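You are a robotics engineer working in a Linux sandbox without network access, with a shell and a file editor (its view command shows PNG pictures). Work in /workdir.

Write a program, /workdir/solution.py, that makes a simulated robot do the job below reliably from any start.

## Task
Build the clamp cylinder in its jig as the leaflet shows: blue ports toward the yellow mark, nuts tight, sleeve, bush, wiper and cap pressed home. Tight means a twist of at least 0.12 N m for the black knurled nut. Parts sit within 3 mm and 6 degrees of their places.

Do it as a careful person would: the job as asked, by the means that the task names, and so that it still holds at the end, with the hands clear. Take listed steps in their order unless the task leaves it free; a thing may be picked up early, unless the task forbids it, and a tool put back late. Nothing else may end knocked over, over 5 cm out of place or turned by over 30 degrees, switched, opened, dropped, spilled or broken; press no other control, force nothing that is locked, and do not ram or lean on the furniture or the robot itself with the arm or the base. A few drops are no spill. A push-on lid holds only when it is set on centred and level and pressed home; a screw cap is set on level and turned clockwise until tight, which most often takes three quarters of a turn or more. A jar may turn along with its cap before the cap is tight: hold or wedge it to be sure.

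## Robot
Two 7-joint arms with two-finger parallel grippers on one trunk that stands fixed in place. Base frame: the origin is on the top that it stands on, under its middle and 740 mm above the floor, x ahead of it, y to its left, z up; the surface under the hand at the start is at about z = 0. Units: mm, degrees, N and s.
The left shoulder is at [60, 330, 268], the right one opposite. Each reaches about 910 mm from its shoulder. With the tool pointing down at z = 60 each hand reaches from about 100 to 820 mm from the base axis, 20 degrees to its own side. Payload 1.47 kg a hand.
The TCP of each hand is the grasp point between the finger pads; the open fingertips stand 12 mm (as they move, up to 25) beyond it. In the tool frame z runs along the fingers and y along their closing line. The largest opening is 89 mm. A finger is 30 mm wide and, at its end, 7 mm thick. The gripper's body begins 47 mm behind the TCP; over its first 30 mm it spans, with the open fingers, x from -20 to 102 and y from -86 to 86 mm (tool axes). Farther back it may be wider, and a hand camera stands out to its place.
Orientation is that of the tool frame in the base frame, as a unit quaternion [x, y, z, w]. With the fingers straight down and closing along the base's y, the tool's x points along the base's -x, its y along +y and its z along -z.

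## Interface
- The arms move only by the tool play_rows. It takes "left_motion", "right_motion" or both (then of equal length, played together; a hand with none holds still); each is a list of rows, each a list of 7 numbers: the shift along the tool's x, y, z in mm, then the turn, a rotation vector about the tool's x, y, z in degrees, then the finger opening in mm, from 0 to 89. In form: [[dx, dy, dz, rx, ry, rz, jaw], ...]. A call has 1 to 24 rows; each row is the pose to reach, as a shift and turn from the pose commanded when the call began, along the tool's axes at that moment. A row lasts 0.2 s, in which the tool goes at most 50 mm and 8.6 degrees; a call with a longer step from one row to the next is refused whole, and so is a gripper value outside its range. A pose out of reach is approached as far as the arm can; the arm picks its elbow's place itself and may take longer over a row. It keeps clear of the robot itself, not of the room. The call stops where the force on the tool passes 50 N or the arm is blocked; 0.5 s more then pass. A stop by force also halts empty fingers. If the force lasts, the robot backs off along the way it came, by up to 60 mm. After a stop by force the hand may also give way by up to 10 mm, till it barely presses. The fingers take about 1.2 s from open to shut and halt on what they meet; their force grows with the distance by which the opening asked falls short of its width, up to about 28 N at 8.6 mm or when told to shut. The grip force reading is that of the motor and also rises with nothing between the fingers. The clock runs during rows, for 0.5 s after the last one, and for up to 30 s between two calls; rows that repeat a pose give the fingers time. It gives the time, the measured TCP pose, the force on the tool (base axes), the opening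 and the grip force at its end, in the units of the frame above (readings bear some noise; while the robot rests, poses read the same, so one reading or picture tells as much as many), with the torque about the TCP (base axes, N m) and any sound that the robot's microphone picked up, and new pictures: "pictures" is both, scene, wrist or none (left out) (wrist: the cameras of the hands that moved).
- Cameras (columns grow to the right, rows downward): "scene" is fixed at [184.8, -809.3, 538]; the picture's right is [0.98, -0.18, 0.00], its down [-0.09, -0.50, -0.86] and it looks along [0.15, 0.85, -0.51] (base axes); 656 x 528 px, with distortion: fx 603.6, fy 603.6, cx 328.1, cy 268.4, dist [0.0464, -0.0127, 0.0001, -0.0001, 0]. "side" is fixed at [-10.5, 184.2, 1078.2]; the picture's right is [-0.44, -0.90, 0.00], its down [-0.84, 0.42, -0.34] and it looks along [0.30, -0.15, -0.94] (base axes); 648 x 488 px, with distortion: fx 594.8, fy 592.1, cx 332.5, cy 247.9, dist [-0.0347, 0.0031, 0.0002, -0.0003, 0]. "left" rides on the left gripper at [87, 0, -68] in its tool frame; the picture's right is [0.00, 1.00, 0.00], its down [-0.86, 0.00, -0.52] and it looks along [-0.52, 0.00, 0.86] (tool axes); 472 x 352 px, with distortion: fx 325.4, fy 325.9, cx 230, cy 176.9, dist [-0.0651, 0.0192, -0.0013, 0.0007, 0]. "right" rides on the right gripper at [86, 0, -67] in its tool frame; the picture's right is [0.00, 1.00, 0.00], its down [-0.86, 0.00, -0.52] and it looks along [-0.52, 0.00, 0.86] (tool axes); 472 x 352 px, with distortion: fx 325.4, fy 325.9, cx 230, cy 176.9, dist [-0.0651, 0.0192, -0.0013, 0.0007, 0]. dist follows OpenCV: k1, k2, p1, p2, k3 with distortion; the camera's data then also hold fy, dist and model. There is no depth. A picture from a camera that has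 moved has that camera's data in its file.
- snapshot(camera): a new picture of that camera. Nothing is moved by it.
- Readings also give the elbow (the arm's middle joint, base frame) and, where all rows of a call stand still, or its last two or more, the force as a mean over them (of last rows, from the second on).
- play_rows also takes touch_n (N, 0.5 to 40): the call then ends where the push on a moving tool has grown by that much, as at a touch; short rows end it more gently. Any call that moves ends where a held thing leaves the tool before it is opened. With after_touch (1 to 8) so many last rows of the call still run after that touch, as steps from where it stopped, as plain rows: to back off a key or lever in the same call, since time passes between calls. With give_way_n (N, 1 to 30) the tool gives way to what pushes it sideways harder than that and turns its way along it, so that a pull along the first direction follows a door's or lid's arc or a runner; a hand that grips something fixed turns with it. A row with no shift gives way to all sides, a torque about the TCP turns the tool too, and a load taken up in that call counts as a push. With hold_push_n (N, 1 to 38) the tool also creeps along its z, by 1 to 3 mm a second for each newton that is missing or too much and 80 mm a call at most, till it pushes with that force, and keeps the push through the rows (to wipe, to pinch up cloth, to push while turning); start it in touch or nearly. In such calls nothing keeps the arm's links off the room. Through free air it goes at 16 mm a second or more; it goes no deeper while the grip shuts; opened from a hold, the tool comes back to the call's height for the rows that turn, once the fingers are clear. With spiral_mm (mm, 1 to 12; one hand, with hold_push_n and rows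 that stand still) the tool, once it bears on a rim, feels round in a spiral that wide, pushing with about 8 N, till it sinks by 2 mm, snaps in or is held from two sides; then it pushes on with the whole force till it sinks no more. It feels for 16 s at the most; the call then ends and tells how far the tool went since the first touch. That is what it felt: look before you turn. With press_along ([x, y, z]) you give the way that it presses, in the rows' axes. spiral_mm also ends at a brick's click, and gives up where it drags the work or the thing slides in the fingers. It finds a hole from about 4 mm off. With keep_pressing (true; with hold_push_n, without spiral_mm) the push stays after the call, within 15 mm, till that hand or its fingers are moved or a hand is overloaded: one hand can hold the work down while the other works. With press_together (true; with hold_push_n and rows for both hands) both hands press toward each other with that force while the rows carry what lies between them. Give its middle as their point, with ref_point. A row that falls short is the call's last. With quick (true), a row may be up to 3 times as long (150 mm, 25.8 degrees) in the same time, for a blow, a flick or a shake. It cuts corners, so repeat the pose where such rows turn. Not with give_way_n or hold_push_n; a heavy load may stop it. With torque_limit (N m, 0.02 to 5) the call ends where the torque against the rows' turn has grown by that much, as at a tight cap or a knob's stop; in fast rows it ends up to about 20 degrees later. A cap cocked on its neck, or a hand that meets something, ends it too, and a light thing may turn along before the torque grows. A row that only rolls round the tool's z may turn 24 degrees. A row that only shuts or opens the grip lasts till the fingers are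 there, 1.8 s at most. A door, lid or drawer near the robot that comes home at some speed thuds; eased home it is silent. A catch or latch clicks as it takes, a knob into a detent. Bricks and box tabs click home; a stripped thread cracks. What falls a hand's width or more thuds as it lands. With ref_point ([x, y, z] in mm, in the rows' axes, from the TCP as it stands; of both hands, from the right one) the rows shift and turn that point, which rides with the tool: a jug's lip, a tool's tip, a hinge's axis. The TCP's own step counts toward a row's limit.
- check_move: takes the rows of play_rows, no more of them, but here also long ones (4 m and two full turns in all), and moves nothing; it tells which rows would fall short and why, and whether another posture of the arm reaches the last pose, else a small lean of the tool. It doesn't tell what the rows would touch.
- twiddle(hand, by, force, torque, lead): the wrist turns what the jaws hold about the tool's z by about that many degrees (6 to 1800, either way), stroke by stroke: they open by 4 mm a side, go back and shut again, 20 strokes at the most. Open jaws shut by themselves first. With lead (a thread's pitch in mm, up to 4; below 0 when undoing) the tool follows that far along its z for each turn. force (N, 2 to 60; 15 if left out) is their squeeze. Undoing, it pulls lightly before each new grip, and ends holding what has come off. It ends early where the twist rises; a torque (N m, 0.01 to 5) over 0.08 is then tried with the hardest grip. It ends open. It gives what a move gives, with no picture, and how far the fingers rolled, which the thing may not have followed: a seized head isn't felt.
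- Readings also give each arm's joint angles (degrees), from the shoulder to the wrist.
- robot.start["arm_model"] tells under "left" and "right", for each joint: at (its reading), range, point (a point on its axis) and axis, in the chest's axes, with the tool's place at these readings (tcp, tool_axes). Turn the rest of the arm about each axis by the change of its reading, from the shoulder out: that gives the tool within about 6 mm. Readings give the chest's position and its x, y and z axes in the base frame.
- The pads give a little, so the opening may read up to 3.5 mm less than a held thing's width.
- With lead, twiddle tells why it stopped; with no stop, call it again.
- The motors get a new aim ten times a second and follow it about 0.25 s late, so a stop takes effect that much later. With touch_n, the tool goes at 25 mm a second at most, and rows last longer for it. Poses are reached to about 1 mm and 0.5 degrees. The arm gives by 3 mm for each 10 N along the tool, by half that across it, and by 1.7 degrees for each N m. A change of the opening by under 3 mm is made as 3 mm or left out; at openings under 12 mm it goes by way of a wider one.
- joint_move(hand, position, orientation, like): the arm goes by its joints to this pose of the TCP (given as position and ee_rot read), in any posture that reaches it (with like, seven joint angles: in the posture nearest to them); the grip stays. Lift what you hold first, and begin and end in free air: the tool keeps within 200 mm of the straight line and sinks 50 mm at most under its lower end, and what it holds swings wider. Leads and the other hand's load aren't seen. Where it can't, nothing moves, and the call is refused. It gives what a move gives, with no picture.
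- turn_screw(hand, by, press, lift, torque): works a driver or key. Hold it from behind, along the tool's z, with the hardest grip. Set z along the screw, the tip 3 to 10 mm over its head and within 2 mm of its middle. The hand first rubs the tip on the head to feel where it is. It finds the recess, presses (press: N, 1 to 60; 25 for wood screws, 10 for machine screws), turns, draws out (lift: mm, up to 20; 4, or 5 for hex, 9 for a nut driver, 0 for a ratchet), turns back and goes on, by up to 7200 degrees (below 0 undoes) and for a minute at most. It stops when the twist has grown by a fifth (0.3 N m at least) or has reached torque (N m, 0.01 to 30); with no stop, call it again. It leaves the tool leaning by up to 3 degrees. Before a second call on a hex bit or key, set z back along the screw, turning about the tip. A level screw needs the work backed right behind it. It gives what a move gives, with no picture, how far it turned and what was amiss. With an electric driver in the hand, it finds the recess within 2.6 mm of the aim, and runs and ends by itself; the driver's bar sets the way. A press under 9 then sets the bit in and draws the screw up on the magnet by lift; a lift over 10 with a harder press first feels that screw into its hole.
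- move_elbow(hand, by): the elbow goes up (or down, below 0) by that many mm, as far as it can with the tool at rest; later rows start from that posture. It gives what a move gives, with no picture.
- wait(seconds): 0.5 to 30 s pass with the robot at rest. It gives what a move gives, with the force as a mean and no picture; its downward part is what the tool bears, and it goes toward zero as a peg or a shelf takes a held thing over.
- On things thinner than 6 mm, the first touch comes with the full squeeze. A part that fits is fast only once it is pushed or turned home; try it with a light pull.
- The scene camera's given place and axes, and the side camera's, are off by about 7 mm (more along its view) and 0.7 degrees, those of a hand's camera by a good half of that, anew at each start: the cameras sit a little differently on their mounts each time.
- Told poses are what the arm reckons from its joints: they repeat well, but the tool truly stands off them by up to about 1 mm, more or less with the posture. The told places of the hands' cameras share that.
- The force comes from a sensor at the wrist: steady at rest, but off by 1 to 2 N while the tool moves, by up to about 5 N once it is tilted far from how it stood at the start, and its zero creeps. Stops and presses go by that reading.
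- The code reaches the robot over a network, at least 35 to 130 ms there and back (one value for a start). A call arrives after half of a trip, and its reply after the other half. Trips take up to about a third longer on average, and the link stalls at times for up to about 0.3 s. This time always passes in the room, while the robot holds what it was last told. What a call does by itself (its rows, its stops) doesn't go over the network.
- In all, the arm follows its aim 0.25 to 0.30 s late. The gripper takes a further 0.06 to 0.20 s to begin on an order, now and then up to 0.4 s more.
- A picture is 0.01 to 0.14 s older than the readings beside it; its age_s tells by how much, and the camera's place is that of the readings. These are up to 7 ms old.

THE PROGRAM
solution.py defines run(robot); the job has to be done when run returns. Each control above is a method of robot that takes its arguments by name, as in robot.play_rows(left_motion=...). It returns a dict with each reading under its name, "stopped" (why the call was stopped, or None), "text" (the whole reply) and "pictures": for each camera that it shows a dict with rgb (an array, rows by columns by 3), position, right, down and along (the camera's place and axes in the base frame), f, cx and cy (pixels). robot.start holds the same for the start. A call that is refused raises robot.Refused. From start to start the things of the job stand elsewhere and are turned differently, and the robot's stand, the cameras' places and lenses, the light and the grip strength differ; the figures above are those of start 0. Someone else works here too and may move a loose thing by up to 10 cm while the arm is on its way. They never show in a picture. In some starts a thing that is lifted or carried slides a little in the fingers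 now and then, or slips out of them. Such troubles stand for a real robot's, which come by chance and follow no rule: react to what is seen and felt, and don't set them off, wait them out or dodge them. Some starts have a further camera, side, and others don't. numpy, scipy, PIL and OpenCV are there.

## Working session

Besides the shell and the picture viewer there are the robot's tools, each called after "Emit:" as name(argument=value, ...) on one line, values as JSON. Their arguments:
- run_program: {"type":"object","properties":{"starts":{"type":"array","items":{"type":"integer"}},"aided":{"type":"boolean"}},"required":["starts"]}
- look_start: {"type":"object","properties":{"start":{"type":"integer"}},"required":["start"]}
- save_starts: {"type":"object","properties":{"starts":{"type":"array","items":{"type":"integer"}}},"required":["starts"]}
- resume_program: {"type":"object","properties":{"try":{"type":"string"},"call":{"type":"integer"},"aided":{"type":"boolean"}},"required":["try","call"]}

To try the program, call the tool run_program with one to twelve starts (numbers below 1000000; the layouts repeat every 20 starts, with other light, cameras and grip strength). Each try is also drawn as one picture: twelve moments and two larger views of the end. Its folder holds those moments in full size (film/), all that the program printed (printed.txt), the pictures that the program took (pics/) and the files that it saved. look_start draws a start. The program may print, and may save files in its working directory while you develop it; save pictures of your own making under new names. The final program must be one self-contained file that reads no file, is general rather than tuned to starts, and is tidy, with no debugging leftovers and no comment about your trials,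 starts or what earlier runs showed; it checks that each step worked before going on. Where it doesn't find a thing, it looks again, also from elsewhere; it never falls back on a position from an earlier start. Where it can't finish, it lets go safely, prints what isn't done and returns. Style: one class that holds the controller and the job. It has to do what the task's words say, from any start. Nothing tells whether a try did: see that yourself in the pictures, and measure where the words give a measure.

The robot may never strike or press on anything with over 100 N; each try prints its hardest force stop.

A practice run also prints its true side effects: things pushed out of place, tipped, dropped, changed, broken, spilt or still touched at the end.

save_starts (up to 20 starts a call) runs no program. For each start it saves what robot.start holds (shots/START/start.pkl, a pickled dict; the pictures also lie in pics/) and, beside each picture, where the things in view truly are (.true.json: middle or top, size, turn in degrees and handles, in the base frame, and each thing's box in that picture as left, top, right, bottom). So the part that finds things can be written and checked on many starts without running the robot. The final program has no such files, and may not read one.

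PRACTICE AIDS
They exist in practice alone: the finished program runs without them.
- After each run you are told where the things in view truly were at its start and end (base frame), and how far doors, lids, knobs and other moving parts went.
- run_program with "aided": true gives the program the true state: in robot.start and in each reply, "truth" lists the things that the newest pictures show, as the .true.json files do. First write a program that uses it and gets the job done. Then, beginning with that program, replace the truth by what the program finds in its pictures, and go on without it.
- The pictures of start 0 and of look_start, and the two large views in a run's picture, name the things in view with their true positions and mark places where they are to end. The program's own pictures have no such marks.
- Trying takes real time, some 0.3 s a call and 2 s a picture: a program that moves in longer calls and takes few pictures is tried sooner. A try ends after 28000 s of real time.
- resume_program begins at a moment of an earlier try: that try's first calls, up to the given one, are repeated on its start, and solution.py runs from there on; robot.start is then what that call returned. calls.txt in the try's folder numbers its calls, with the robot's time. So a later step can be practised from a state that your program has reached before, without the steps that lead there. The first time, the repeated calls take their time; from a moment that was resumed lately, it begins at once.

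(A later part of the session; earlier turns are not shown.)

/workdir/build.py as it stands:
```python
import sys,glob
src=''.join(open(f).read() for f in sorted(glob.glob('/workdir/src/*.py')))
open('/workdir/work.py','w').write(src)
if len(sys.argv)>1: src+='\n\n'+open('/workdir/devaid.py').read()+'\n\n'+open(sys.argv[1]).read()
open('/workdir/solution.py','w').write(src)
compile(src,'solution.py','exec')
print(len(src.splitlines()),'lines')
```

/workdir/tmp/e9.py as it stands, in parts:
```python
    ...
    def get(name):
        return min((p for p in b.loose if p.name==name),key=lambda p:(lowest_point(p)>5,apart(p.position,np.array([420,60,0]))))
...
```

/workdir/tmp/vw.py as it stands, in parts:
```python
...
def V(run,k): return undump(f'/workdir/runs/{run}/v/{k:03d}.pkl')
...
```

```bash
cd /workdir && cat src/60_class.py src/10_head.py
```

```text
class Unfinished(Exception):
    """A step that could not be done."""


class Lost(Exception):
    """The part has left the fingers."""


class CylinderBuilder:
    """The controller of both arms, and the job."""

    def __init__(self, robot):
        self.robot = robot
        self.state = dict(robot.start)
        self.arms = {hand: self.arm_model(hand) for hand in HANDS}
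        self.aim = {hand: self.pose(hand) for hand in HANDS}
        self.jaw = dict.fromkeys(HANDS, OPEN)
        self.parked = set()
        self.refused = {hand: np.zeros((0, 7)) for hand in HANDS}  # postures that an arm did not get to
        self.mount = {hand: np.zeros(6) for hand in HANDS}
        self.balance = {}
        self.jig = None
        self.jig_by = {}  # the jig's middle as each hand's camera sees it
        self.views = []  # the first pictures of the bench
        self.first_places = {}  # for each name, the solids of its parts as they lay then
        self.furniture = Record(floors=[], solids=[], spots=[], leaflets=[])
        self.bare = np.zeros((0, 3))  # points at which the bench was seen to be bare
        self.loose, self.built, self.held = [], [], None
        self.unseen = None  # a part that did not show in the cylinder and is being looked for
        self.snaps, self.done, self.doubts = 0, 0, []

    def arm_model(self, hand):
        model = self.robot.start["arm_model"][hand]
        return Record(at=np.array(model["at"]), range=np.array(model["range"]),
                      point=np.array(model["point"]), axis=np.array([unit(a) for a in model["axis"]]),
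                      tcp=np.array(model["tcp"]), tool=np.array(model["tool_axes"]).T,
                      chest=np.array(self.robot.start["chest position"]))

    # ------------------------------------------------------------ readings

    def call(self, control, **arguments):
        reply = getattr(self.robot, control)(**arguments)
        self.state.update(reply)
        self.snaps += "snap" in str(reply.get("heard", ""))
        held = self.held
        if held and ("left the tool" in str(reply["stopped"]) or self.opening(held.hand) < held.width - 4):
            self.aim[held.hand] = self.pose(held.hand)
            raise Lost
        return reply

    def pose(self, hand):
        return (np.array(self.state[f"{hand}_position"], float),
                Rotation.from_quat(self.state[f"{hand}_ee_rot"]).as_matrix())

    def force(self, hand):
        return np.array(self.state[f"{hand}_force"], float)

    def opening(self, hand):
        return self.state[f"{hand}_grip_width"]

    # ------------------------------------------------------------ motion

    def play(self, hand, poses, **options):
        """Takes the tool through the poses; tells whether it got to the last one."""
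        for first in range(0, len(poses), 24):
            batch = poses[first:first + 24]
            origin, axes = self.aim[hand]
            rows = [[*(axes.T @ (p - origin)).tolist(),
                     *Rotation.from_matrix(axes.T @ r).as_rotvec(degrees=True).tolist(), self.jaw[hand]]
                    for p, r in batch]
            reply = self.call("play_rows", **{f"{hand}_motion": rows}, **options)
            position, reached = self.pose(hand)
            miss = Rotation.from_matrix(reached.T @ batch[-1][1]).magnitude()
            slack = 6 + np.linalg.norm(self.force(hand))
            if reply["stopped"] or np.linalg.norm(position - batch[-1][0]) > slack or miss > 0.07:
                self.aim[hand] = (position, batch[-1][1] if miss < 0.015 else reached)
                return False
            self.aim[hand] = batch[-1]
        return True

    def move(self, hand, position=None, axes=None, step=40.0, **options):
        """A straight move, `step` mm to the row."""
        start, start_axes = self.aim[hand]
        shift = np.zeros(3) if position is None else np.asarray(position, float) - start
        turn = np.zeros(3) if axes is None else Rotation.from_matrix(start_axes.T @ axes).as_rotvec()
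        count = max(1, math.ceil(np.linalg.norm(shift) / step), math.ceil(np.linalg.norm(turn) / 0.14))
        shares = np.arange(1, count + 1) / count
        return self.play(hand, [(start + s * shift, start_axes @ Rotation.from_rotvec(s * turn).as_matrix())
                                for s in shares], **options)

    def shift(self, hand, by, **options):
        return self.move(hand, self.aim[hand][0] + by, **options)

    def feel(self, hand, position, limit=4.0, step=4.0):
        """A slow move that ends at a touch; tells whether the way was free."""
        rest = self.force(hand)
        for _ in range(6):
            if self.move(hand, position, step=step, touch_n=limit):
                return np.linalg.norm(self.force(hand) - rest) < limit + 1
            if not self.state["stopped"]:
                break
            self.shift(hand, min(1.0, np.linalg.norm(position - self.aim[hand][0]))
                       * unit(position - self.aim[hand][0]))
            if np.linalg.norm(self.force(hand) - rest) > min(0.5 * limit, 2.0):
                break
        return False

    def grip(self, hand, opening):
        self.jaw[hand] = float(np.clip(opening, 0, OPEN))
        self.move(hand)

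    def posture(self, hand):
        return np.array(self.state[f"{hand}_joint angles"], float)

    def carried(self, hand):
        """Points on the hand and on what it holds, in the tool frame."""
        points = gripper_points(self.jaw[hand])
        if self.held and self.held.hand == hand:
            kind = PARTS[self.held.name]
            hull = cylinder(1.4 * kind.radius, -kind.height / 2, kind.height / 2, 12)
            points = np.vstack([points, hull @ self.held.axes.T + self.held.position])
        return points

    def high_over(self, hand, position, axes, posture):
        """A place over the given one from which the arm can swing across everything, and its posture."""
        tallest = max([130] + [solid[7] for part in self.loose + self.built for solid in solids_of(part)])
        height = max(position[2], tallest + 55 - (self.carried(hand) @ axes[2]).min())
        inward = heading(bearing(self.arms[hand].point[0] - position))
        tops = np.array([at_height(position, height) + pull * inward for pull in (0, 30, 60, 100, 150, -60)])
        angles, costs, _ = postures_for(self.arms[hand], tops, np.array([axes] * len(tops)), [posture] * len(tops))
        first = np.argmax(np.isfinite(costs))
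        return tops[first], angles[first]

    def rise(self, hand):
        position, axes = self.aim[hand]
        top, _ = self.high_over(hand, position, axes, self.posture(hand))
        if apart(top, position) > 1:
            self.move(hand, at_height(position, min(top[2], position[2] + 80)))
        if top[2] > position[2] + 1:
            self.move(hand, top)

    def joint_move(self, hand, position, axes, posture):
        try:
            self.call("joint_move", hand=hand, position=np.asarray(position, float).tolist(),
                      orientation=Rotation.from_matrix(axes).as_quat().tolist(), like=posture.tolist())
        except self.robot.Refused:
            return False
        arrived = np.linalg.norm(self.pose(hand)[0] - position) < 5
        self.aim[hand] = (np.asarray(position, float), axes) if arrived else self.pose(hand)
        return arrived

    def swing(self, hand, position, axes, posture, detours=2):
        """A move by the joints high over the bench, by a detour where the direct way is not open."""
        arm = self.arms[hand]
        path = np.linspace(self.posture(hand), posture, 17)
        _, _, places, frames = forward_kinematics(arm, path)
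        gaps = clearance(self.carried(hand), places, frames, self.obstacles(), 30)
        if gaps.min() >= min(gaps[0], gaps[-1], 25) - 2 and self.joint_move(hand, position, axes, posture):
            return True
        if detours == 0:
            return False
        out = places[8] - at_height(arm.point[0], places[8, 2])
        via = at_height(arm.point[0], max(places[8, 2], 360)) + unit(out) * np.clip(np.linalg.norm(out), 300, 440)
        angles, costs, _ = inverse_kinematics(arm, via[None], frames[8:9], path[8:9])
        via, angles = (via, angles[0]) if np.isfinite(costs[0]) else (places[8], path[8])
        return (self.swing(hand, via, frames[8], angles, detours - 1)
                and self.swing(hand, position, axes, posture, detours - 1))

    def come_down(self, hand, position, axes, posture):
        """Brings the tool to a pose from above; tells whether it got there."""
        other = HANDS[1 - HANDS.index(hand)]
        if other not in self.parked:
            self.park(other)
        self.parked.discard(hand)
        self.rise(hand)
        top, high_posture = self.high_over(hand, position, axes, posture)
        if self.swing(hand, top, axes, high_posture) and (np.linalg.norm(top - position) < 1
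                                                          or self.move(hand, position)):
            return True
        self.refused[hand] = np.vstack([self.refused[hand], posture])
        return False

    def doubt(self, hand, posture):
        """An extra cost for a posture like those that the arm did not get to."""
        return 4 * ramp(np.abs(self.refused[hand] - posture).max(1), 60, 15).sum()

    def go_over(self, options, height):
        """Brings a hand to `height(option)` over the best option that it gets to; gives that one, or None."""
        options = list(options)
        for _ in range(min(len(options), 6)):
            option = min(options, key=lambda option: option.cost + self.doubt(option.hand, option.posture))
            options.remove(option)
            if self.come_down(option.hand, option.position + UP * height(option), option.axes, option.posture):
                return option
        return None

    def park(self, hand):
        """Takes a hand out of the way, high up at its own side."""
        self.rise(hand)
        arm = self.arms[hand]
        side = np.sign(arm.point[0, 1])
        for azimuth in (50, 30, 70, 10):
            position = at_height(arm.point[0], 330) + 320 * heading(side * azimuth)
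            axes = tool_axes(side * (azimuth + 60))
            if self.swing(hand, position, axes, inverse_kinematics(arm, position[None], axes[None])[0][0]):
                break
        self.parked.add(hand)

    # ------------------------------------------------------------ looking

    def view_of(self, picture, camera):
        """A picture, colour-balanced and with its camera's true place."""
        view = make_view(picture, camera)
        colour = bench_colour(view)
        if colour is not None:
            tint = self.balance.get(camera, WOOD / colour)
            self.balance[camera] = (tint * WOOD.sum() / (tint @ colour)).astype(np.float32)
        view.image *= self.balance.get(camera, 1.0)
        if camera in HANDS:
            view.tool, view.opening = self.pose(camera), self.opening(camera)
            view.told_origin = view.tool[0] + view.tool[1] @ CAMERA_PLACE
            remount(view, self.mount[camera])
        view.blocked = finger_mask(view)
        return view

    def look(self, camera):
        return self.view_of(self.robot.snapshot(camera=camera)["pictures"][camera], camera)

    def look_at(self, point, distance, hands=HANDS, leans=(31, 15, 0, -15), yaws=None):
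        """A picture of the point from about that far, by whichever hand and turn suits best."""
        options = []
        for hand in hands:
            turns = [(yaw, lean) for yaw in (range(0, 360, 15) if yaws is None else yaws) for lean in leans]
            frames = np.array([tool_axes(*turn) for turn in turns])
            positions = point - frames @ (CAMERA_PLACE + distance * CAMERA_AIM)
            angles, costs, _ = postures_for(self.arms[hand], positions, frames)
            costs += np.abs(angles - self.posture(hand)).max(1) / 300 + 0.3 * (hand in self.parked)
            costs[clearance(gripper_points(OPEN), positions, frames, self.obstacles(), 30) < 25] = np.inf
            costs += [abs(lean - leans[0]) / 40 for _, lean in turns]
            options += [Record(hand=hand, cost=cost, position=position, axes=axes, posture=posture)
                        for cost, position, axes, posture in zip(costs, positions, frames, angles) if np.isfinite(cost)]
        option = self.go_over(options, lambda _: 0)
        if option is None:
            return None
        if self.jaw[option.hand] < OPEN:
            self.grip(option.hand, OPEN)
        return self.look(option.hand)

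    def find_jig(self):
        """The jig's rough place, from the pictures of the start or else by searching the bench."""
        sightings = [spot_jig(self.view_of(picture, camera))
                     for camera, picture in self.robot.start["pictures"].items()]
        places = [(380, 100), (380, -150), (380, 350), (600, 0), (380, -400), (200, 0)]
        while True:
            score, middle, yaw = max(sightings, key=lambda s: s[0])
            if score > 0.6:
                view = self.look_at(at_height(middle, JIG_TOP), 380)
                score, middle, yaw = spot_jig(view) if view else (0, None, None)
                if score > 0.7:
                    self.jig = Record(middle=middle, yaw=yaw)
                    return view
            if not places:
                raise Unfinished("the jig was not found")
            view = self.look_at(at_height(places.pop(0), 0), 430)
            sightings = [spot_jig(view) if view else (0, None, None)]

    def on_jig(self, x, y, z=0.0):
        """A point given in the jig's own axes; the yellow mark lies toward its -x."""
        return self.jig.middle + turn_z(self.jig.yaw) @ [x, y, z]

    def survey(self):
        """Pictures of the whole bench round the jig, and closer ones of the jig by each hand."""
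        views = [self.find_jig()]
        spots = [self.on_jig(x, y) for x in (-140, 110) for y in (-340, -115, 115, 340)]
        for hand in sorted(HANDS, key=lambda h: h in self.parked):
            shoulder, other = (self.arms[h].point[0] for h in (hand, HANDS[1 - HANDS.index(hand)]))
            base_yaw = bearing(self.jig.middle - shoulder) + np.sign(shoulder[1]) * 95
            for turn, lean, distance in ((-45, 0, 290), (0, 31, 280), (45, 10, 290)):
                views.append(self.look_at(self.on_jig(-10, 0, JIG_TOP), distance, [hand], (lean, lean - 10),
                                          base_yaw + turn + np.array([0, 10, -10])))
            own = [spot for spot in spots if apart(spot, shoulder) <= apart(spot, other)]
            for spot in sorted(own, key=lambda s: abs(s[1] - self.jig.middle[1])):
                views.append(self.look_at(spot, 420, [hand]) or self.look_at(spot, 520))
        views = [view for view in views if view]
        found = [calibrate([view for view in views if view.camera == hand], self.jig) for hand in HANDS]
        self.mount = {hand: mount for hand, (mount, _, _) in zip(HANDS, found)}
        self.jig_by = {hand: middle for hand, (_, middle, _) in zip(HANDS, found)}
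        self.jig = Record(middle=(found[0][1] + found[1][1]) / 2, yaw=(found[0][2] + found[1][2]) / 2)
        return views

"""Builds the clamp cylinder in its jig, in the order of the leaflet.

Lengths are in mm, angles in degrees, forces in N, all in the robot's base frame.
"""
import itertools
import math
from types import SimpleNamespace

import cv2
import numpy as np
from scipy import ndimage
from scipy.optimize import least_squares
from scipy.spatial.transform import Rotation

HANDS = ("left", "right")
UP = np.array([0.0, 0.0, 1.0])
FLIP = np.diag([1.0, -1.0, -1.0])  # turns a part end over end
OPEN = 89.0
WOOD = np.array([165.0, 125.0, 80.0])  # pictures are balanced so that the bench has this colour
CAMERA_PLACE = np.array([87.0, 0.0, -68.0])  # in the tool frame
CAMERA_AIM = np.array([-0.46, 0.0, 0.888])  # a line of sight that passes clear of the fingers

# Contrasts: weights on red, green and blue that rise from outside a shape to inside it.
DARKER, GREYER, PALER = (-0.33, -0.33, -0.33), (-0.485, 0.0, 1.0), (-1.3, 0.0, 1.3)

BENCH = (-60, -900), (950, 900)  # two corners of the area in which parts are looked for
JIG_TOP = 10.0
TRAY_TOP = 18.0


class Record(SimpleNamespace):
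    """Named values, compared by identity."""

    __eq__, __ne__, __hash__ = object.__eq__, object.__ne__, object.__hash__
```

```bash
cd /workdir && python3 build.py && ls runs/060_start25 runs/060_start25/v | head -80; cat runs/060_start25/log.txt | cut -c1-200 | tail -40; cat tmp/vw.py; cat tmp/t52.py; cat tmp/off.py
```

```text
2268 lines
runs/060_start25:
calls.txt
film
film.png
log.txt
pics
printed.txt
solution.py
v

runs/060_start25/v:
015.pkl
016.pkl
017.pkl
018.pkl
019.pkl
020.pkl
021.pkl
022.pkl
023.pkl
024.pkl
025.pkl
026.pkl
027.pkl
028.pkl
029.pkl
030.pkl
031.pkl
032.pkl
033.pkl
034.pkl
035.pkl
036.pkl
037.pkl
038.pkl
039.pkl
040.pkl
041.pkl
042.pkl
043.pkl
044.pkl
045.pkl
046.pkl
      add_parts([view32,view33,view34,view35], [[ 460.2 -160.3],[980.2 359.7]], [view0,view1,view2,view3], 0.90) t163
        look 36 right 
      add_parts([view33,view34,view35,view36], [[ 460.1 -560.3],[980.1 -40.3]], [view0,view1,view2,view3], 0.90) t169
        look 37 left 
      add_parts([view34,view35,view36,view37], [[ 80.2 239.7],[600.2 759.7]], [view0,view1,view2,view3], 0.90) t174
        look 38 left 
      add_parts([view35,view36,view37,view38], [[460.2  39.7],[980.2 559.7]], [view0,view1,view2,view3], 0.90) t177
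        look 39 left 
      add_parts([view36,view37,view38,view39], [[-109.8  239.7],[410.2 759.7]], [view0,view1,view2,view3], 0.90) t180
        look 40 right 
      add_parts([view37,view38,view39,view40], [[ 460.1 -760.3],[ 980.1 -240.3]], [view0,view1,view2,view3], 0.90) t186
        look 41 left 
      add_parts([view38,view39,view40,view41], [[270.2 239.7],[790.2 759.7]], [view0,view1,view2,view3], 0.90) t190
        look 42 left 
      add_parts([view39,view40,view41,view42], [[460.2 239.7],[980.2 759.7]], [view0,view1,view2,view3], 0.90) t193
        look 43 left 
      add_parts([view40,view41,view42,view43], [[ 80.2 439.7],[600.2 959.7]], [view0,view1,view2,view3], 0.90) t196
        look 44 left 
      add_parts([view41,view42,view43,view44], [[-109.8  439.7],[410.2 959.7]], [view0,view1,view2,view3], 0.90) t198
        look 45 left 
      add_parts([view42,view43,view44,view45], [[270.2 439.7],[790.2 959.7]], [view0,view1,view2,view3], 0.90) t200
        look 46 left 
      add_parts([view43,view44,view45,view46], [[460.2 439.7],[980.2 959.7]], [view0,view1,view2,view3], 0.90) t202
      add_parts([view17,view18,view19,view20], [[-60,-900],[950,900]], [view0,view1,view2,view3]) t202
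Traceback (most recent call last):
  File "solution.py", line 2391, in guarded
    try: f(); print('DONE t',b.state['time'])
         ~^^
  File "solution.py", line 2455, in main
    {(400,0):A,(400,100):B,(400,200):C,(350,150):D}[(round(j[0]/50)*50,round(j[1]/50)*50)]()
    ~~~~~~~~~~~~~~~~~~~~~~~~~~~~~~~~~~~~~~~~~~~~~~~~~~~~~~~~~~~~~~~~~~~~~~~~~~~~~~~~~~~~~~^^
  File "solution.py", line 2447, in B
    lay('wiper',0); dr('wiper',15,0); dr('wiper',30,1); dr('wiper',30); dr('wiper',0)
                    ~~^^^^^^^^^^^^^^
  File "solution.py", line 2425, in dr
    p=get(name); p0=p.position.copy(); a0=p.axes[:,2].copy()
  File "solution.py", line 2415, in get
    return min((p for p in b.loose if p.name==name),key=lambda p:(lowest_point(p)>5,apart(p.position,np.array([420,60,0]))))
ValueError: min() iterable argument is empty

from dv import *
def V(run,k): return undump(f'/workdir/runs/{run}/v/{k:03d}.pkl')
def allv(run,tag):
    import re
    out=[]
    for f in sorted(glob.glob(f'/workdir/runs/{run}/v/*.pkl')):
        d=undump(f)
        if re.search(tag,d['view'].tag): out.append(d)
    return out
def gam(v,g=0.75): return (255*(np.clip(v.image,0,255)/255)**g)[::-1,::-1].astype(np.uint8).copy()
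def lab(im,t): im=np.ascontiguousarray(im); cv2.putText(im,t,(3,12),0,0.45,(0,255,255),1); return im
if __name__=='__main__':
    run=sys.argv[1]; ks=[int(a) for a in sys.argv[2:]]
    save([lab(gam(V(run,k)['view']),str(k)) for k in ks],min(len(ks),3 if len(ks)!=4 else 2))
from off import *
import time
def searches(run):
    out=[]
    for m in re.finditer(r'add_parts\(\[(view[\dview,]+)\], \[([^\]]*)\], \[([^\]]*)\]',open(f'/workdir/runs/{run}/log.txt').read()):
        out.append(([int(x) for x in re.findall(r'\d+',m.group(1))],np.array(m.group(2).split(),float),np.array(m.group(3).split(),float)))
    return out
mode=sys.argv[1]
for run in sys.argv[2:]:
    S=searches(run)
    if not S: continue
    b=load(run,cps(run)[0][1]); stock=[(p.name,solids_of(p)) for p in b.loose]
    if mode=='ph': S=S[::2][:4]
    for ks,lo,hi in S:
        ds=[V(run,k) for k in ks]; vs=[d['view'] for d in ds]; d=ds[-1]
        b.loose,b.built,b.held,b.unseen=d['loose'],d['built'],d['held'],None
        miss=b.missing()
        W=[miss] if mode=='true' else [{n:int(n==name) for n in PARTS} for name in PARTS if not miss[name]]
        for wanted in W:
            if not any(wanted.values()): continue
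            known=[p for p in b.loose if wanted['nut'] or wanted[p.name] or not PARTS[p.name].is_ring]
            known=b.arm_bases()+[s for p in known+b.built for s in solids_of(p)]
            E=copies(b.views); hide_solids(E,[s for n,ss in stock if wanted[n] for s in ss],6)
            res=[]
            for e in ((),E):
                t=time.time(); f=find_parts(vs,wanted,b.furniture,known,(lo,hi),e); t=time.time()-t
                txt=[]
                for p in f:
                    T=[x for v in vs for x in (v.truth or []) if TNAME.get(x['name'])==p.name]; err=min([np.linalg.norm(p.position-x['centre']) for x in T]+[99])
                    txt.append(f'{p.name}{p.position.round().tolist()} m{p.match:.2f} q{p.quality:.2f} err{err:.0f}')
                res.append(' '.join(txt) or '-')
            if mode=='true' or res!=['-','-']: print(run,ks[-1],[n for n in wanted if wanted[n]] if mode=='true' else '',' || '.join(res),f'{t:.1f}s',flush=True)
from vw import *
import re
class FakeRobot:
    class Refused(Exception): pass
    start={}
def cps(run): return [(m.group(1),int(m.group(2))) for m in re.finditer(r'^CP (.*) call (\d+)',open(f'/workdir/runs/{run}/log.txt').read(),re.M)]
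def load(run,call=None):
    call=call or cps(run)[-1][1]
    b=CylinderBuilder.__new__(CylinderBuilder); vars(b).update(undump(f'/workdir/runs/{run}/cp_{call}.pkl')); b.views=undump(f'/workdir/runs/{run}/views.pkl'); b.robot=FakeRobot(); return b
def topmap(b,c,half=120,sc=3,z=10):
    vs=best_views(b.views,at_height(c,z),2)
    ims=[]
    for v in vs:
        im=rect(v,at_height(c,z),(0,-1,0),(1,0,0),half,sc,0)
        A,B=np.meshgrid(np.arange(-half,half,1/sc),np.arange(half,-half,-1/sc)); P=np.array([c[0]+B,c[1]-A]).transpose(1,2,0)
        for s in b.obstacles()[1:]:
            if distances(np.array(c),[s])[0]<1.5*half:
                m=(distances(P,[s])[...,0]<0).astype(np.uint8); cs,_=cv2.findContours(m,cv2.RETR_LIST,cv2.CHAIN_APPROX_NONE); cv2.drawContours(im,cs,-1,(0,255,0),1)
        ims.append(im)
    return ims
```

```bash
cd /workdir && cat devaid.py; cat src/35_fit.py; sed -n 1,207p src/30_camera.py
```

```text
import pickle, time, sys, traceback, os
np.set_printoptions(precision=1,suppress=True,linewidth=200)
class _P(pickle.Pickler):
    def reducer_override(self,o):
        if isinstance(o,SimpleNamespace):
            d=dict(vars(o))
            if 'image' in d:
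                d['scale']=max(1,d['image'].max()/255); d['image']=cv2.imencode('.png',(d['image']/d['scale']).round().astype(np.uint8),[cv2.IMWRITE_PNG_COMPRESSION,1])[1]; d.pop('blocked',None)
            return (SimpleNamespace,(),d)
        return NotImplemented
def dump(name,obj):
    with open(name+'.pkl','wb') as f: _P(f).dump(obj)
def undump(path):
    made=[]
    def mk():
        made.append(Record()); return made[-1]
    class U(pickle.Unpickler):
        def find_class(self,m,n): return mk if n=='SimpleNamespace' else super().find_class(m,n)
    o=U(open(path,'rb')).load()
    for v in made:
        if hasattr(v,'image'):
            v.image=v.image.astype(np.float32) if v.image.ndim==3 else cv2.imdecode(v.image,1).astype(np.float32)*np.float32(v.scale)
            if not hasattr(v,'blocked'): v.blocked=finger_mask(v)
    return o
def L(*a):
    with open('log.txt','a') as f: print(*a,file=f)
def show(b,h,tag=''):
    l=b.state; p,R=b.pose(h)
    L('   ',tag,'t',l['time'],p,'e',(p-b.aim[h][0]).round(1),'F',l[h+'_force'],'T',l[h+'_ft_torque'],'w',l[h+'_grip_width'],(l['stopped'] or '')[:60])
class Counter:
    """counts robot calls"""
    def __init__(s,r,n=0): s._r=r; s.n=n; s.start=r.start; s.Refused=r.Refused
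    def __getattr__(s,k):
        f=getattr(s._r,k)
        def g(**a):
            s.n+=1
            try: return f(**a)
            except s.Refused as e:
                L('      REFUSED',k,str(e)[:110]); raise
        return g
TNAME={'end cover':'end cover','piston rod':'piston rod','black gasket':'gasket','blue piston seal':'blue seal','white guide ring':'white ring','dark piston plate':'piston plate','cylinder barrel':'barrel','rod cover':'rod cover','brass cushion sleeve':'sleeve','bronze rod bush':'bush','green wiper ring':'wiper','red thread cap':'cap','black knurled nut':'nut'}
def brief(a):
    if isinstance(a,SimpleNamespace):
        if hasattr(a,'image'): return f'view{getattr(a,"k","")}'
        if hasattr(a,'lean'): return f'grasp({getattr(a,"hand","")} yaw{a.yaw:.0f} lean{a.lean} aside{a.aside} d{a.depth:.1f} o{a.opening} c{a.cost:.1f})'
        if hasattr(a,'name') and hasattr(a,'position'): return f'{a.name}@{a.position} z{a.axes[:,2].round(2).tolist()}'
        if hasattr(a,'name'): return a.name
        return '{'+' '.join(f'{k}={brief(v)}' for k,v in vars(a).items() if k not in('axes','posture','seat','views'))+'}'
    if callable(a): return 'fn'
    if isinstance(a,(list,tuple)): return '['+','.join(map(brief,a[:4]))+']'
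    if isinstance(a,(float,np.floating)): return f'{a:.2f}'
    if isinstance(a,np.ndarray) and a.size>7: return 'arr'
    return str(a)
QUIET={'call','pose','force','opening','play','move','shift','grip','posture','carried','high_over','rise','view_of','look','on_jig','arm_bases','things','obstacles','missing','seat','ways_to_seat','ways_aside','in_reach','arm_model','joint_move','swing','still_held','build','roll','doubt','go_over','grasp_to_move','shielded','run','free_seats','seen_by','see_held','lost_part','seat_below','spot_costs','ways_to_drag'}
LAST={}
def _spy(name,f):
    def g(*a,**k):
        r=f(*a,**k); LAST[name]=(a,r); return r
    return g
refit=_spy('refit',refit); shows_in_place=_spy('shows',shows_in_place)
class Dev(CylinderBuilder):
    stack=[]; nview=0; keep=True; cpu=0
    def call(s,control,**k):
        try: r=super().call(control,**k)
        except Lost:
            L('      LOST',s.state['time'],control,s.state['stopped'],s.held.name,s.pose(s.held.hand)[0],s.opening(s.held.hand),s.state.get('heard')); raise
        if r.get('heard'): L('      HEARD',r['time'],r.get('heard'))
        if r.get('stopped') and 'as much as was asked' not in r['stopped'] : L('      STOPPED',r['time'],control,r['stopped'][:100])
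        return r
    def look(s,camera):
        r=s.robot.snapshot(camera=camera); v=s.view_of(r['pictures'][camera],camera)
        v.truth=r.get('truth'); v.tag='/'.join(s.stack); v.time=s.state['time']; v.k=Dev.nview; Dev.nview+=1
        v.step=len(s.built); s.last_view=v
        if s.keep and 'survey' not in s.stack:
            os.makedirs('v',exist_ok=True)
            dump(f'v/{v.k:03d}',dict(view=v,held=s.held,loose=[Record(**{**vars(p),'views':[]}) for p in s.loose],built=s.built,jig=s.jig,jig_by=s.jig_by,floors=s.furniture.floors))
            T=''
            if v.truth and s.jig:
                T=' '.join(f"{TNAME.get(t['name'],t['name'])[:7]}{(np.array(t['centre'])-s.jig.middle).round(1).tolist()}t{t['tilt']:.0f}" for t in v.truth if apart(t['centre'],s.jig.middle)<45 and (t['centre'][2]>100 or s.built and TNAME.get(t['name'])==s.built[-1].name))
            L('  '*len(s.stack)+f'look {v.k} {camera}',T)
        return v
    def cp(s,name):
        d={k:v for k,v in vars(s).items() if k not in('robot','views','last_view')}
        d['state']={k:v for k,v in d['state'].items() if k!='pictures'}
        dump(f'cp_{s.robot.n}',d); L('CP',name,'call',s.robot.n,'t',s.state['time'])
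        if not os.path.exists('views.pkl'): dump('views',s.views)
    def clear_jig(s):
        s.cp('clear'); return super().clear_jig()
    def install(s,step):
        s.cp(step.name); return super().install(step)
def _wrap(name):
    f=getattr(Dev,name)
    def g(s,*a,**k):
        quiet='survey' in s.stack or name in('come_down','park','feel','measure','follow_slide','sight','let_go','lower','look_at','push_down')
        ind='  '*len(s.stack)
        if not quiet: L(f'{ind}{name}({", ".join(map(brief,a))}) t{s.state["time"]:.0f}')
        if name=='follow_slide': s.nom=s.held.position.copy(),s.held.axes.copy()
        s.stack.append(name); c=time.process_time()
        try: r=f(s,*a,**k)
        finally: s.stack.pop()
        if name=='feel': show(s,a[0],ind+f'feel->{r} to {a[1]}')
        elif name=='measure':
            T=[t for t in (a[1].truth or []) if TNAME.get(t['name'])==a[0].name]; e=min([a[0].position-t['centre'] for t in T]+[np.full(3,99.)],key=np.linalg.norm)
            L(ind+'measure',r,brief(a[0]),f'm{LAST["refit"][1].match:.2f} n{LAST["refit"][1].seen} err',e)
        elif name=='sight':
            T=[t for t in s.last_view.truth or [] if TNAME.get(t['name'])==a[1].name]; t=min(T,key=lambda t:np.linalg.norm(t['centre']-a[1].position),default=None)
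            L(ind+'SIGHT',a[1].name,'v',s.last_view.k,' | '.join(f'm{F.match:.2f} t{F.tilt:.0f} {F.position-a[1].position}' for F in [LAST['shows'][0][1]]+[r]*(r is not None and r is not LAST['shows'][0][1])),'true',t and (t['centre']-a[1].position),t and t['tilt'],'->',r and (r.amiss,round(r.tilt)))
        elif name=='follow_slide':
            h=s.held; L(ind+'SLIDE',h.name,'w',h.width,s.opening(h.hand),(h.position-s.nom[0]),Rotation.from_matrix(h.axes@s.nom[1].T).as_rotvec(degrees=True))
        elif name=='come_down' and not r: L(ind+'come_down FAILED',a[0],a[1])
        elif not quiet and (r is not None): L(f'{ind}{name} -> {brief(r)} cpu{time.process_time()-c:.1f}')
        return r
    setattr(Dev,name,g)
for _n,_f in list(vars(CylinderBuilder).items()):
    if callable(_f) and not _n.startswith('_') and _n not in QUIET: _wrap(_n)
def restore(robot,folder,call,cls=None):
    cls=cls or Dev
    b=cls.__new__(cls); vars(b).update(undump(f'/workdir/runs/{folder}/cp_{call}.pkl')); b.views=undump(f'/workdir/runs/{folder}/views.pkl')
    b.robot=Counter(robot,call); b.state.update(robot.start); return b
def guarded(b,f):
    try: f(); print('DONE t',b.state['time'])
    except Exception as e:
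        L(traceback.format_exc()); print('FAIL t',b.state['time'],len(b.built),repr(e)[:200],traceback.format_exc().splitlines()[-3:-1] if not isinstance(e,Unfinished) else '')
def resume(robot,cls=None):
    """restores the checkpoint that fits robot.start"""
    import glob,re
    t=robot.start['time']
    for f in sorted(glob.glob('/workdir/runs/*/log.txt'))[::-1]:
        for m in re.finditer(r'^CP (.*) call (\d+) t ([\d.]+)',open(f).read(),re.M):
            if abs(float(m.group(3))-t)<6:
                folder=f.split('/')[-2]
                if not os.path.exists(f'/workdir/runs/{folder}/cp_{m.group(2)}.pkl'): continue
                s=undump(f'/workdir/runs/{folder}/cp_{m.group(2)}.pkl')['state']
                if all(np.linalg.norm(np.array(s[h+'_position'])-robot.start[h+'_position'])<4 for h in HANDS):
                    print('resumed',folder,m.group(1),m.group(2)); return restore(robot,folder,int(m.group(2)),cls)
    raise RuntimeError('no checkpoint')
def tail(n=60,w=170):
    import re
    print('\n'.join(re.sub(r' T \[[^]]*\]','',re.sub(' +',' ',l))[:w] for l in open('log.txt').read().splitlines()[-n:]))
def fit(views, bodies, position, axes, spread, reaches=(6, 3, 2), least=8.0, tolerance=0.9):
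    """The pose at which the bodies' outlines best match the pictures' edges.

    `spread` tells how far the guess may be off: along x, y and z, and in turns about them.
    """
    spread = np.maximum(np.array(spread, float), 1e-3)

    def pose(x):
        return position + x[:3], Rotation.from_rotvec(x[3:], degrees=True).as_matrix() @ axes

    def errors(x, matches, scale):
        shape = placed(bodies, *pose(x * spread))
        return np.concatenate([soften(edge_errors(view, shape, match), scale)
                               for view, match in zip(views, matches)] + [x])

    x = np.zeros(6)
    for reach in reaches:
        matches = [match_edges(view, placed(bodies, *pose(x * spread)), reach, least) for view in views]
        x = least_squares(errors, x, args=(matches, max(0.5, reach / 5)), max_nfev=6).x
    shape = placed(bodies, *pose(x * spread))
    close = sum(np.sum(np.abs(edge_errors(view, shape, match)) < tolerance) for view, match in zip(views, matches))
    seen = sum(match.seen for match in matches)
    position, axes = pose(x * spread)
    return Record(position=position, axes=axes, match=close / (seen + 5), seen=seen,
                  tilt=math.degrees(math.acos(np.clip(axes[2, 2], -1, 1))))


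def turned(*profile, count=40):
    """A convex body of revolution from (radius, height) pairs."""
    return np.vstack([circle(radius, z, count) for radius, z in profile])


# ---------------------------------------------------------------- cameras

def make_view(picture, camera):
    left, _, right = np.linalg.svd([picture["right"], picture["down"], picture["along"]])
    origin, axes = np.array(picture["position"], float), left @ right
    return Record(camera=camera, image=picture["rgb"].astype(np.float32), origin=origin, axes=axes,
                  told_origin=origin, told_axes=axes,
                  focal=np.array([picture["f"], picture.get("fy", picture["f"])]),
                  centre=np.array([picture["cx"], picture["cy"]]),
                  distortion=np.array(picture.get("dist", np.zeros(5)), float))


def remount(view, mount):
    """Corrects a view by its camera's mounting error: a shift, and a turn in mm at 200 mm."""
    view.origin = view.told_origin + mount[:3] @ view.told_axes
    view.axes = Rotation.from_rotvec(mount[3:6] / 200).as_matrix() @ view.told_axes


def project(view, points):
    local = (np.asarray(points, float) - view.origin) @ view.axes.T
    depth = np.maximum(local[..., 2], 1e-3)
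    x, y = np.clip(local[..., 0] / depth, -1.5, 1.5), np.clip(local[..., 1] / depth, -1.5, 1.5)
    k1, k2, p1, p2, k3 = view.distortion
    r = x * x + y * y
    gain = 1 + r * (k1 + r * (k2 + r * k3))
    bent = [x * gain + 2 * p1 * x * y + p2 * (r + 2 * x * x),
            y * gain + p1 * (r + 2 * y * y) + 2 * p2 * x * y]
    return np.stack(bent, -1) * view.focal + view.centre


def back_project(view, pixels, z):
    """The points at height z that the pixels show."""
    plain = (np.asarray(pixels, float).reshape(-1, 1, 2) - view.centre) / view.focal
    plain = cv2.undistortPoints(plain, np.eye(3), view.distortion).reshape(-1, 2)
    rays = np.c_[plain, np.ones(len(plain))] @ view.axes
    return view.origin + rays * ((z - view.origin[2]) / np.minimum(rays[:, 2], -1e-3))[:, None]


def in_picture(view, pixels, margin=3):
    size = np.array(view.image.shape[1::-1])
    return np.all((pixels > margin) & (pixels < size - 1 - margin), axis=-1)


def sample(image, pixels):
    flat = pixels.reshape(-1, 2).astype(np.float32)
    flat = np.pad(flat, ((0, -len(flat) % 256 or 256), (0, 0))).reshape(-1, 256, 2)
    values = cv2.remap(image, flat, None, cv2.INTER_LINEAR, borderMode=cv2.BORDER_REPLICATE)
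    values = values.reshape(-1, *image.shape[2:])[:pixels.size // 2]
    return values.reshape(pixels.shape[:-1] + image.shape[2:])


def tones(colours):
    """Redness, blueness and lightness as log ratios; the bench has about 0.27, -0.43 and 0."""
    r, g, b = np.moveaxis(np.log(np.maximum(colours, 0) + 4), -1, 0)
    return r - g, b - g, np.log(np.maximum(colours, 0).max(-1) + 4) - math.log(WOOD[0] + 4)


def bench_colour(view):
    """The bench's colour as this camera sees it, or None where it hardly shows."""
    grid = box(np.arange(50, 750, 10), np.arange(-700, 700, 10), [0])
    pixels = project(view, grid)
    colours = sample(view.image, pixels[in_picture(view, pixels)])
    red, blue, _ = tones(colours)
    wooden = (red > 0.1) & (red < 0.6) & (blue > -0.8) & (blue < -0.2) & (red - blue > 0.5)
    return np.median(colours[wooden], axis=0) if wooden.sum() > 100 else None


def ramp(value, start, end):
    return np.clip((value - start) / (end - start), 0, 1)


def likeness(colours, name):
    """How well colours fit a colour's name, from 0 to 1."""
    red, blue, light = tones(colours)
    neutral = ramp(blue - red, -0.48, -0.28) * ramp(blue - red, 0.3, 0.12) * ramp(red, -0.2, -0.1)
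    return {
        "wood": lambda: ramp(blue - red, -0.35, -0.48) * ramp(red, 0.45, 0.36) * ramp(blue, -0.62, -0.5),
        "grey": lambda: neutral * ramp(light, -1.05, -0.8),
        "white": lambda: neutral * ramp(light, -0.25, 0),
        "dark": lambda: ramp(light, -0.7, -1.05) * ramp(np.abs(red) + np.abs(blue), 0.55, 0.35),
        "shadow": lambda: ramp(light, -0.45, -0.9),
        "blue": lambda: ramp(blue, 0.05, 0.25) * ramp(red, 0.1, -0.1),
        "green": lambda: ramp(red, -0.1, -0.3) * ramp(blue, 0, -0.2),
        "brass": lambda: ramp(blue, -0.5, -0.7) * ramp(red, 0.48, 0.36),
        "bronze": lambda: ramp(red, 0.33, 0.48) * ramp(blue, -0.22, -0.36),
        "red": lambda: ramp(red, 0.6, 0.85) * ramp(blue, -0.4, -0.28),
        "yellow": lambda: ramp(blue, -0.7, -0.9) * ramp(np.abs(red - 0.22), 0.33, 0.23) * (light > -0.9),
        "maroon": lambda: ramp(np.abs(red - 0.62), 0.42, 0.32) * (blue > -0.25) * (np.abs(light + 0.75) < 0.65),
        "cream": lambda: ramp(red, 0.3, 0.2) * ramp(light, -0.6, -0.4),
    }[name]().astype(np.float32)


def blobs(mask, least):
    """The pixels of each connected patch of a mask."""
    count, labels, stats, _ = cv2.connectedComponentsWithStats(mask.astype(np.uint8))
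    found = []
    for k in range(1, count):
        left, top, width, height, area = stats[k]
        if area >= least:
            rows, columns = np.nonzero(labels[top:top + height, left:left + width] == k)
            found.append(np.c_[columns + left, rows + top].astype(float))
    return found


# ---------------------------------------------------------------- fitting shapes to edges

def outline(view, corners, gap=3.0):
    """Points along the silhouette of a convex body, with their outward normals in the picture.

    Each point is given as (corner, next corner, share of the way between them).
    """
    pixels = project(view, corners)
    first = cv2.convexHull(pixels.astype(np.float32), returnPoints=False).ravel()
    second = np.roll(first, -1)
    sides = pixels[second] - pixels[first]
    lengths = np.linalg.norm(sides, axis=1) + 1e-9
    ends = np.r_[0, np.cumsum(lengths)]
    along = np.arange(gap / 2, ends[-1], gap)
    side = np.searchsorted(ends, along) - 1
    normals = np.c_[sides[:, 1], -sides[:, 0]] / lengths[:, None]
    normals *= np.sign(np.sum(normals * (pixels[first] - pixels.mean(0))))
    return first[side], second[side], (along - ends[side]) / lengths[side], normals[side]


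def find_edges(view, pixels, normals, contrast, reach):
    """Offset and strength of the best edge along each normal.

    `contrast` weighs the colour inside against that outside; None takes any change.
    """
    steps = np.arange(-reach - 1.5, reach + 1.6, 0.5)
    profile = sample(view.image, pixels[:, None] + steps[:, None] * normals[:, None])
    change = (profile[:, :-4] + profile[:, 1:-3] - profile[:, 3:-1] - profile[:, 4:]) / 2
    change = np.linalg.norm(change, axis=2) / 1.7 if contrast is None else change @ np.array(contrast)
    steps = steps[2:-2]
    best = np.argmax((change * (1 - 0.4 * (steps / reach) ** 2))[:, 1:-1], axis=1) + 1
    before, peak, after = (change[np.arange(len(best)), best + k] for k in (-1, 0, 1))
    fine = np.clip(0.5 * (before - after) / np.minimum(before - 2 * peak + after, -1e-6), -1, 1)
    is_peak = (peak >= before - 1) & (peak >= after - 1)
    return steps[best] + 0.5 * fine, np.where(is_peak, peak, 0)


def match_edges(view, bodies, reach, least=8.0, gap=2.5, ignore_fingers=True):
    """Pairs the outlines of (corners, contrast) bodies with the picture's edges near them."""
    columns, base, seen = [], 0, 0
    for corners, contrast in bodies:
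        first, second, share, normals = outline(view, corners, gap)
        pixels = project(view, corners[first] + share[:, None] * (corners[second] - corners[first]))
        visible = in_picture(view, pixels)
        if ignore_fingers:
            visible &= sample(view.blocked, pixels) == 0
        offsets, strengths = find_edges(view, pixels, normals, contrast, reach)
        keep = visible & (strengths > least)
        columns.append([a[keep] for a in (first + base, second + base, share, normals,
                                          pixels + offsets[:, None] * normals, strengths)])
        base, seen = base + len(corners), seen + visible.sum()
    first, second, share, normals, targets, strengths = map(np.concatenate, zip(*columns))
    return Record(first=first, second=second, share=share[:, None], normals=normals, targets=targets,
                  strengths=strengths, seen=seen)


def edge_errors(view, bodies, match):
    corners = np.vstack([corners for corners, _ in bodies])
    points = corners[match.first] + match.share * (corners[match.second] - corners[match.first])
    return np.sum((project(view, points) - match.targets) * match.normals, axis=1)


def placed(bodies, position, axes):
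    return [(corners @ axes.T + position, contrast) for corners, contrast in bodies]


def soften(errors, scale):
    """Errors whose squares add up to a loss that gives little weight to outliers."""
    return np.sign(errors) * scale * np.sqrt(np.log1p((errors / scale) ** 2))


# ---------------------------------------------------------------- the fingers in a hand's pictures

def finger_bodies(opening):
    """The fingers' silhouettes in the tool frame."""
    pad, tip = opening / 2, finger_reach(opening)
    corners = np.array([[-13.4, pad, tip - 22], [-13.4, pad, tip - 2.9], [13.4, pad, tip - 2.9],
                        [15, pad + 1.8, tip - 2], [15, pad + 8.2, tip - 2], [15, pad + 8.2, tip - 11]])
    return [(corners * [1, side, 1], DARKER) for side in (-1, 1)]


def finger_mask(view):
    """Where the fingers hide the scene."""
    mask = np.zeros(view.image.shape[:2], np.uint8)
    if view.camera in HANDS:
        pad, tip = view.opening / 2, finger_reach(view.opening)
        finger = np.vstack([box((-15.5, 16), (pad - 1, pad + 8.5), [tip + 0.5]),
                            box((-15.5, 16), (pad - 1, pad + 15), [tip - 30]),
                            box((-15.5, 16), (pad - 3, pad + 30), [tip - 60])])
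        for side in (-1, 1):
            pixels = project(view, finger * [1, side, 1] @ view.tool[1].T + view.tool[0])
            cv2.fillConvexPoly(mask, cv2.convexHull(pixels.round().astype(np.int32)), 255)
    return mask


def in_tool_frame(view):
    """The same view with the tool as its frame."""
    position, axes = view.tool
    return Record(**{**vars(view), "origin": axes.T @ (view.origin - position), "axes": view.axes @ axes,
                     "told_origin": CAMERA_PLACE, "told_axes": view.told_axes @ axes,
                     "tool": (np.zeros(3), np.eye(3))})
```

```bash
cd /workdir/tmp && head -40 ../runs/060_start25/log.txt | cut -c1-220; python3 vw.py 060_start25 17 18 19 20; python3 - <<'E'
from vw import *
for k in (17,18):
    d=V('060_start25',k); print([ (t['name'],t['centre'],t.get('tilt')) for t in d['view'].truth if 'wiper' in t['name']])
E
```

```text
take_stock() t0
  survey() t0
  survey -> [view0,view1,view2,view3] cpu4.6
  add_parts([view0,view1,view2,view3]) t42
  search([400.2  99.7   0. ], fn) t42
choose_grasp(wiper@[ 412.3 -209.3   30.5] z[0.0, 0.0, 1.0], fn) t42
choose_grasp -> grasp(right yaw150 lean-30 aside0 d3.5 o35 c1.2) cpu17.0
pick(wiper@[ 412.3 -209.3   30.5] z[0.0, 0.0, 1.0], grasp(right yaw150 lean-30 aside0 d3.5 o35 c1.2)) t42
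    look 15 right 
  measure True wiper@[ 412.2 -209.1   30. ] z[0.0, 0.0, 1.0] m0.73 n40 err [ 0.2 -0.1  0. ]
  look 16 right 
  measure True wiper@[ 414.  -209.3   30.8] z[0.0, -0.0, 1.0] m0.55 n57 err [ 2.  -0.3  0.8]
      feel->True to [ 423.4 -214.8   50.6] t 85.7 [ 423.3 -215.3   50.5] e [-0.1 -0.5 -0.1] F [-0.1, 0.6, 1.8] T [-0.15, -0.13, 0.04] w 34.8 
pick -> True cpu0.3
    feel->True to [265.  -75.5  25.9] t 97.5 [264.9 -75.   25.9] e [-0.1  0.5  0. ] F [-1.9, -4.1, -0.5] T [0.25, -0.13, 0.25] w 22.8 
lose_sight_of(wiper@[264.9 -94.5  15. ] z[-0.0, 1.0, 0.0]) t100
  look_for(wiper@[264.9 -94.5  15. ] z[-0.0, 1.0, 0.0]) t100
    search([264.9 -94.5  15. ], fn, [view0,view1,view2,view3]) t100
        look 17 right 
      add_parts([view17], [[   4.9 -354.5],[524.9 165.5]], [view0,view1,view2,view3], 0.90) t106
        look 18 right 
      add_parts([view17,view18], [[   4.9 -354.5],[524.9 165.5]], [view0,view1,view2,view3], 0.90) t108
        look 19 right 
      add_parts([view17,view18,view19], [[  80.2 -360.3],[600.2 159.7]], [view0,view1,view2,view3], 0.90) t110
        look 20 right 
      add_parts([view17,view18,view19,view20], [[-109.8 -360.3],[410.2 159.7]], [view0,view1,view2,view3], 0.90) t112
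        look 21 right 
      add_parts([view18,view19,view20,view21], [[  80.2 -160.3],[600.2 359.7]], [view0,view1,view2,view3], 0.90) t115
        look 22 right 
      add_parts([view19,view20,view21,view22], [[  80.1 -560.3],[600.1 -40.3]], [view0,view1,view2,view3], 0.90) t118
        look 23 right 
      add_parts([view20,view21,view22,view23], [[-109.8 -160.3],[410.2 359.7]], [view0,view1,view2,view3], 0.90) t122
        look 24 right 
      add_parts([view21,view22,view23,view24], [[-109.9 -560.3],[410.1 -40.3]], [view0,view1,view2,view3], 0.90) t125
        look 25 right 
      add_parts([view22,view23,view24,view25], [[ 270.2 -360.3],[790.2 159.7]], [view0,view1,view2,view3], 0.90) t128
        look 26 right 
      add_parts([view23,view24,view25,view26], [[ 270.2 -160.3],[790.2 359.7]], [view0,view1,view2,view3], 0.90) t130
        look 27 right 
      add_parts([view24,view25,view26,view27], [[ 270.1 -560.3],[790.1 -40.3]], [view0,view1,view2,view3], 0.90) t132
[('green wiper ring', [264.0, -95.0, 12.0], 90)]
[('green wiper ring', [264.0, -95.0, 12.0], 90)]
```

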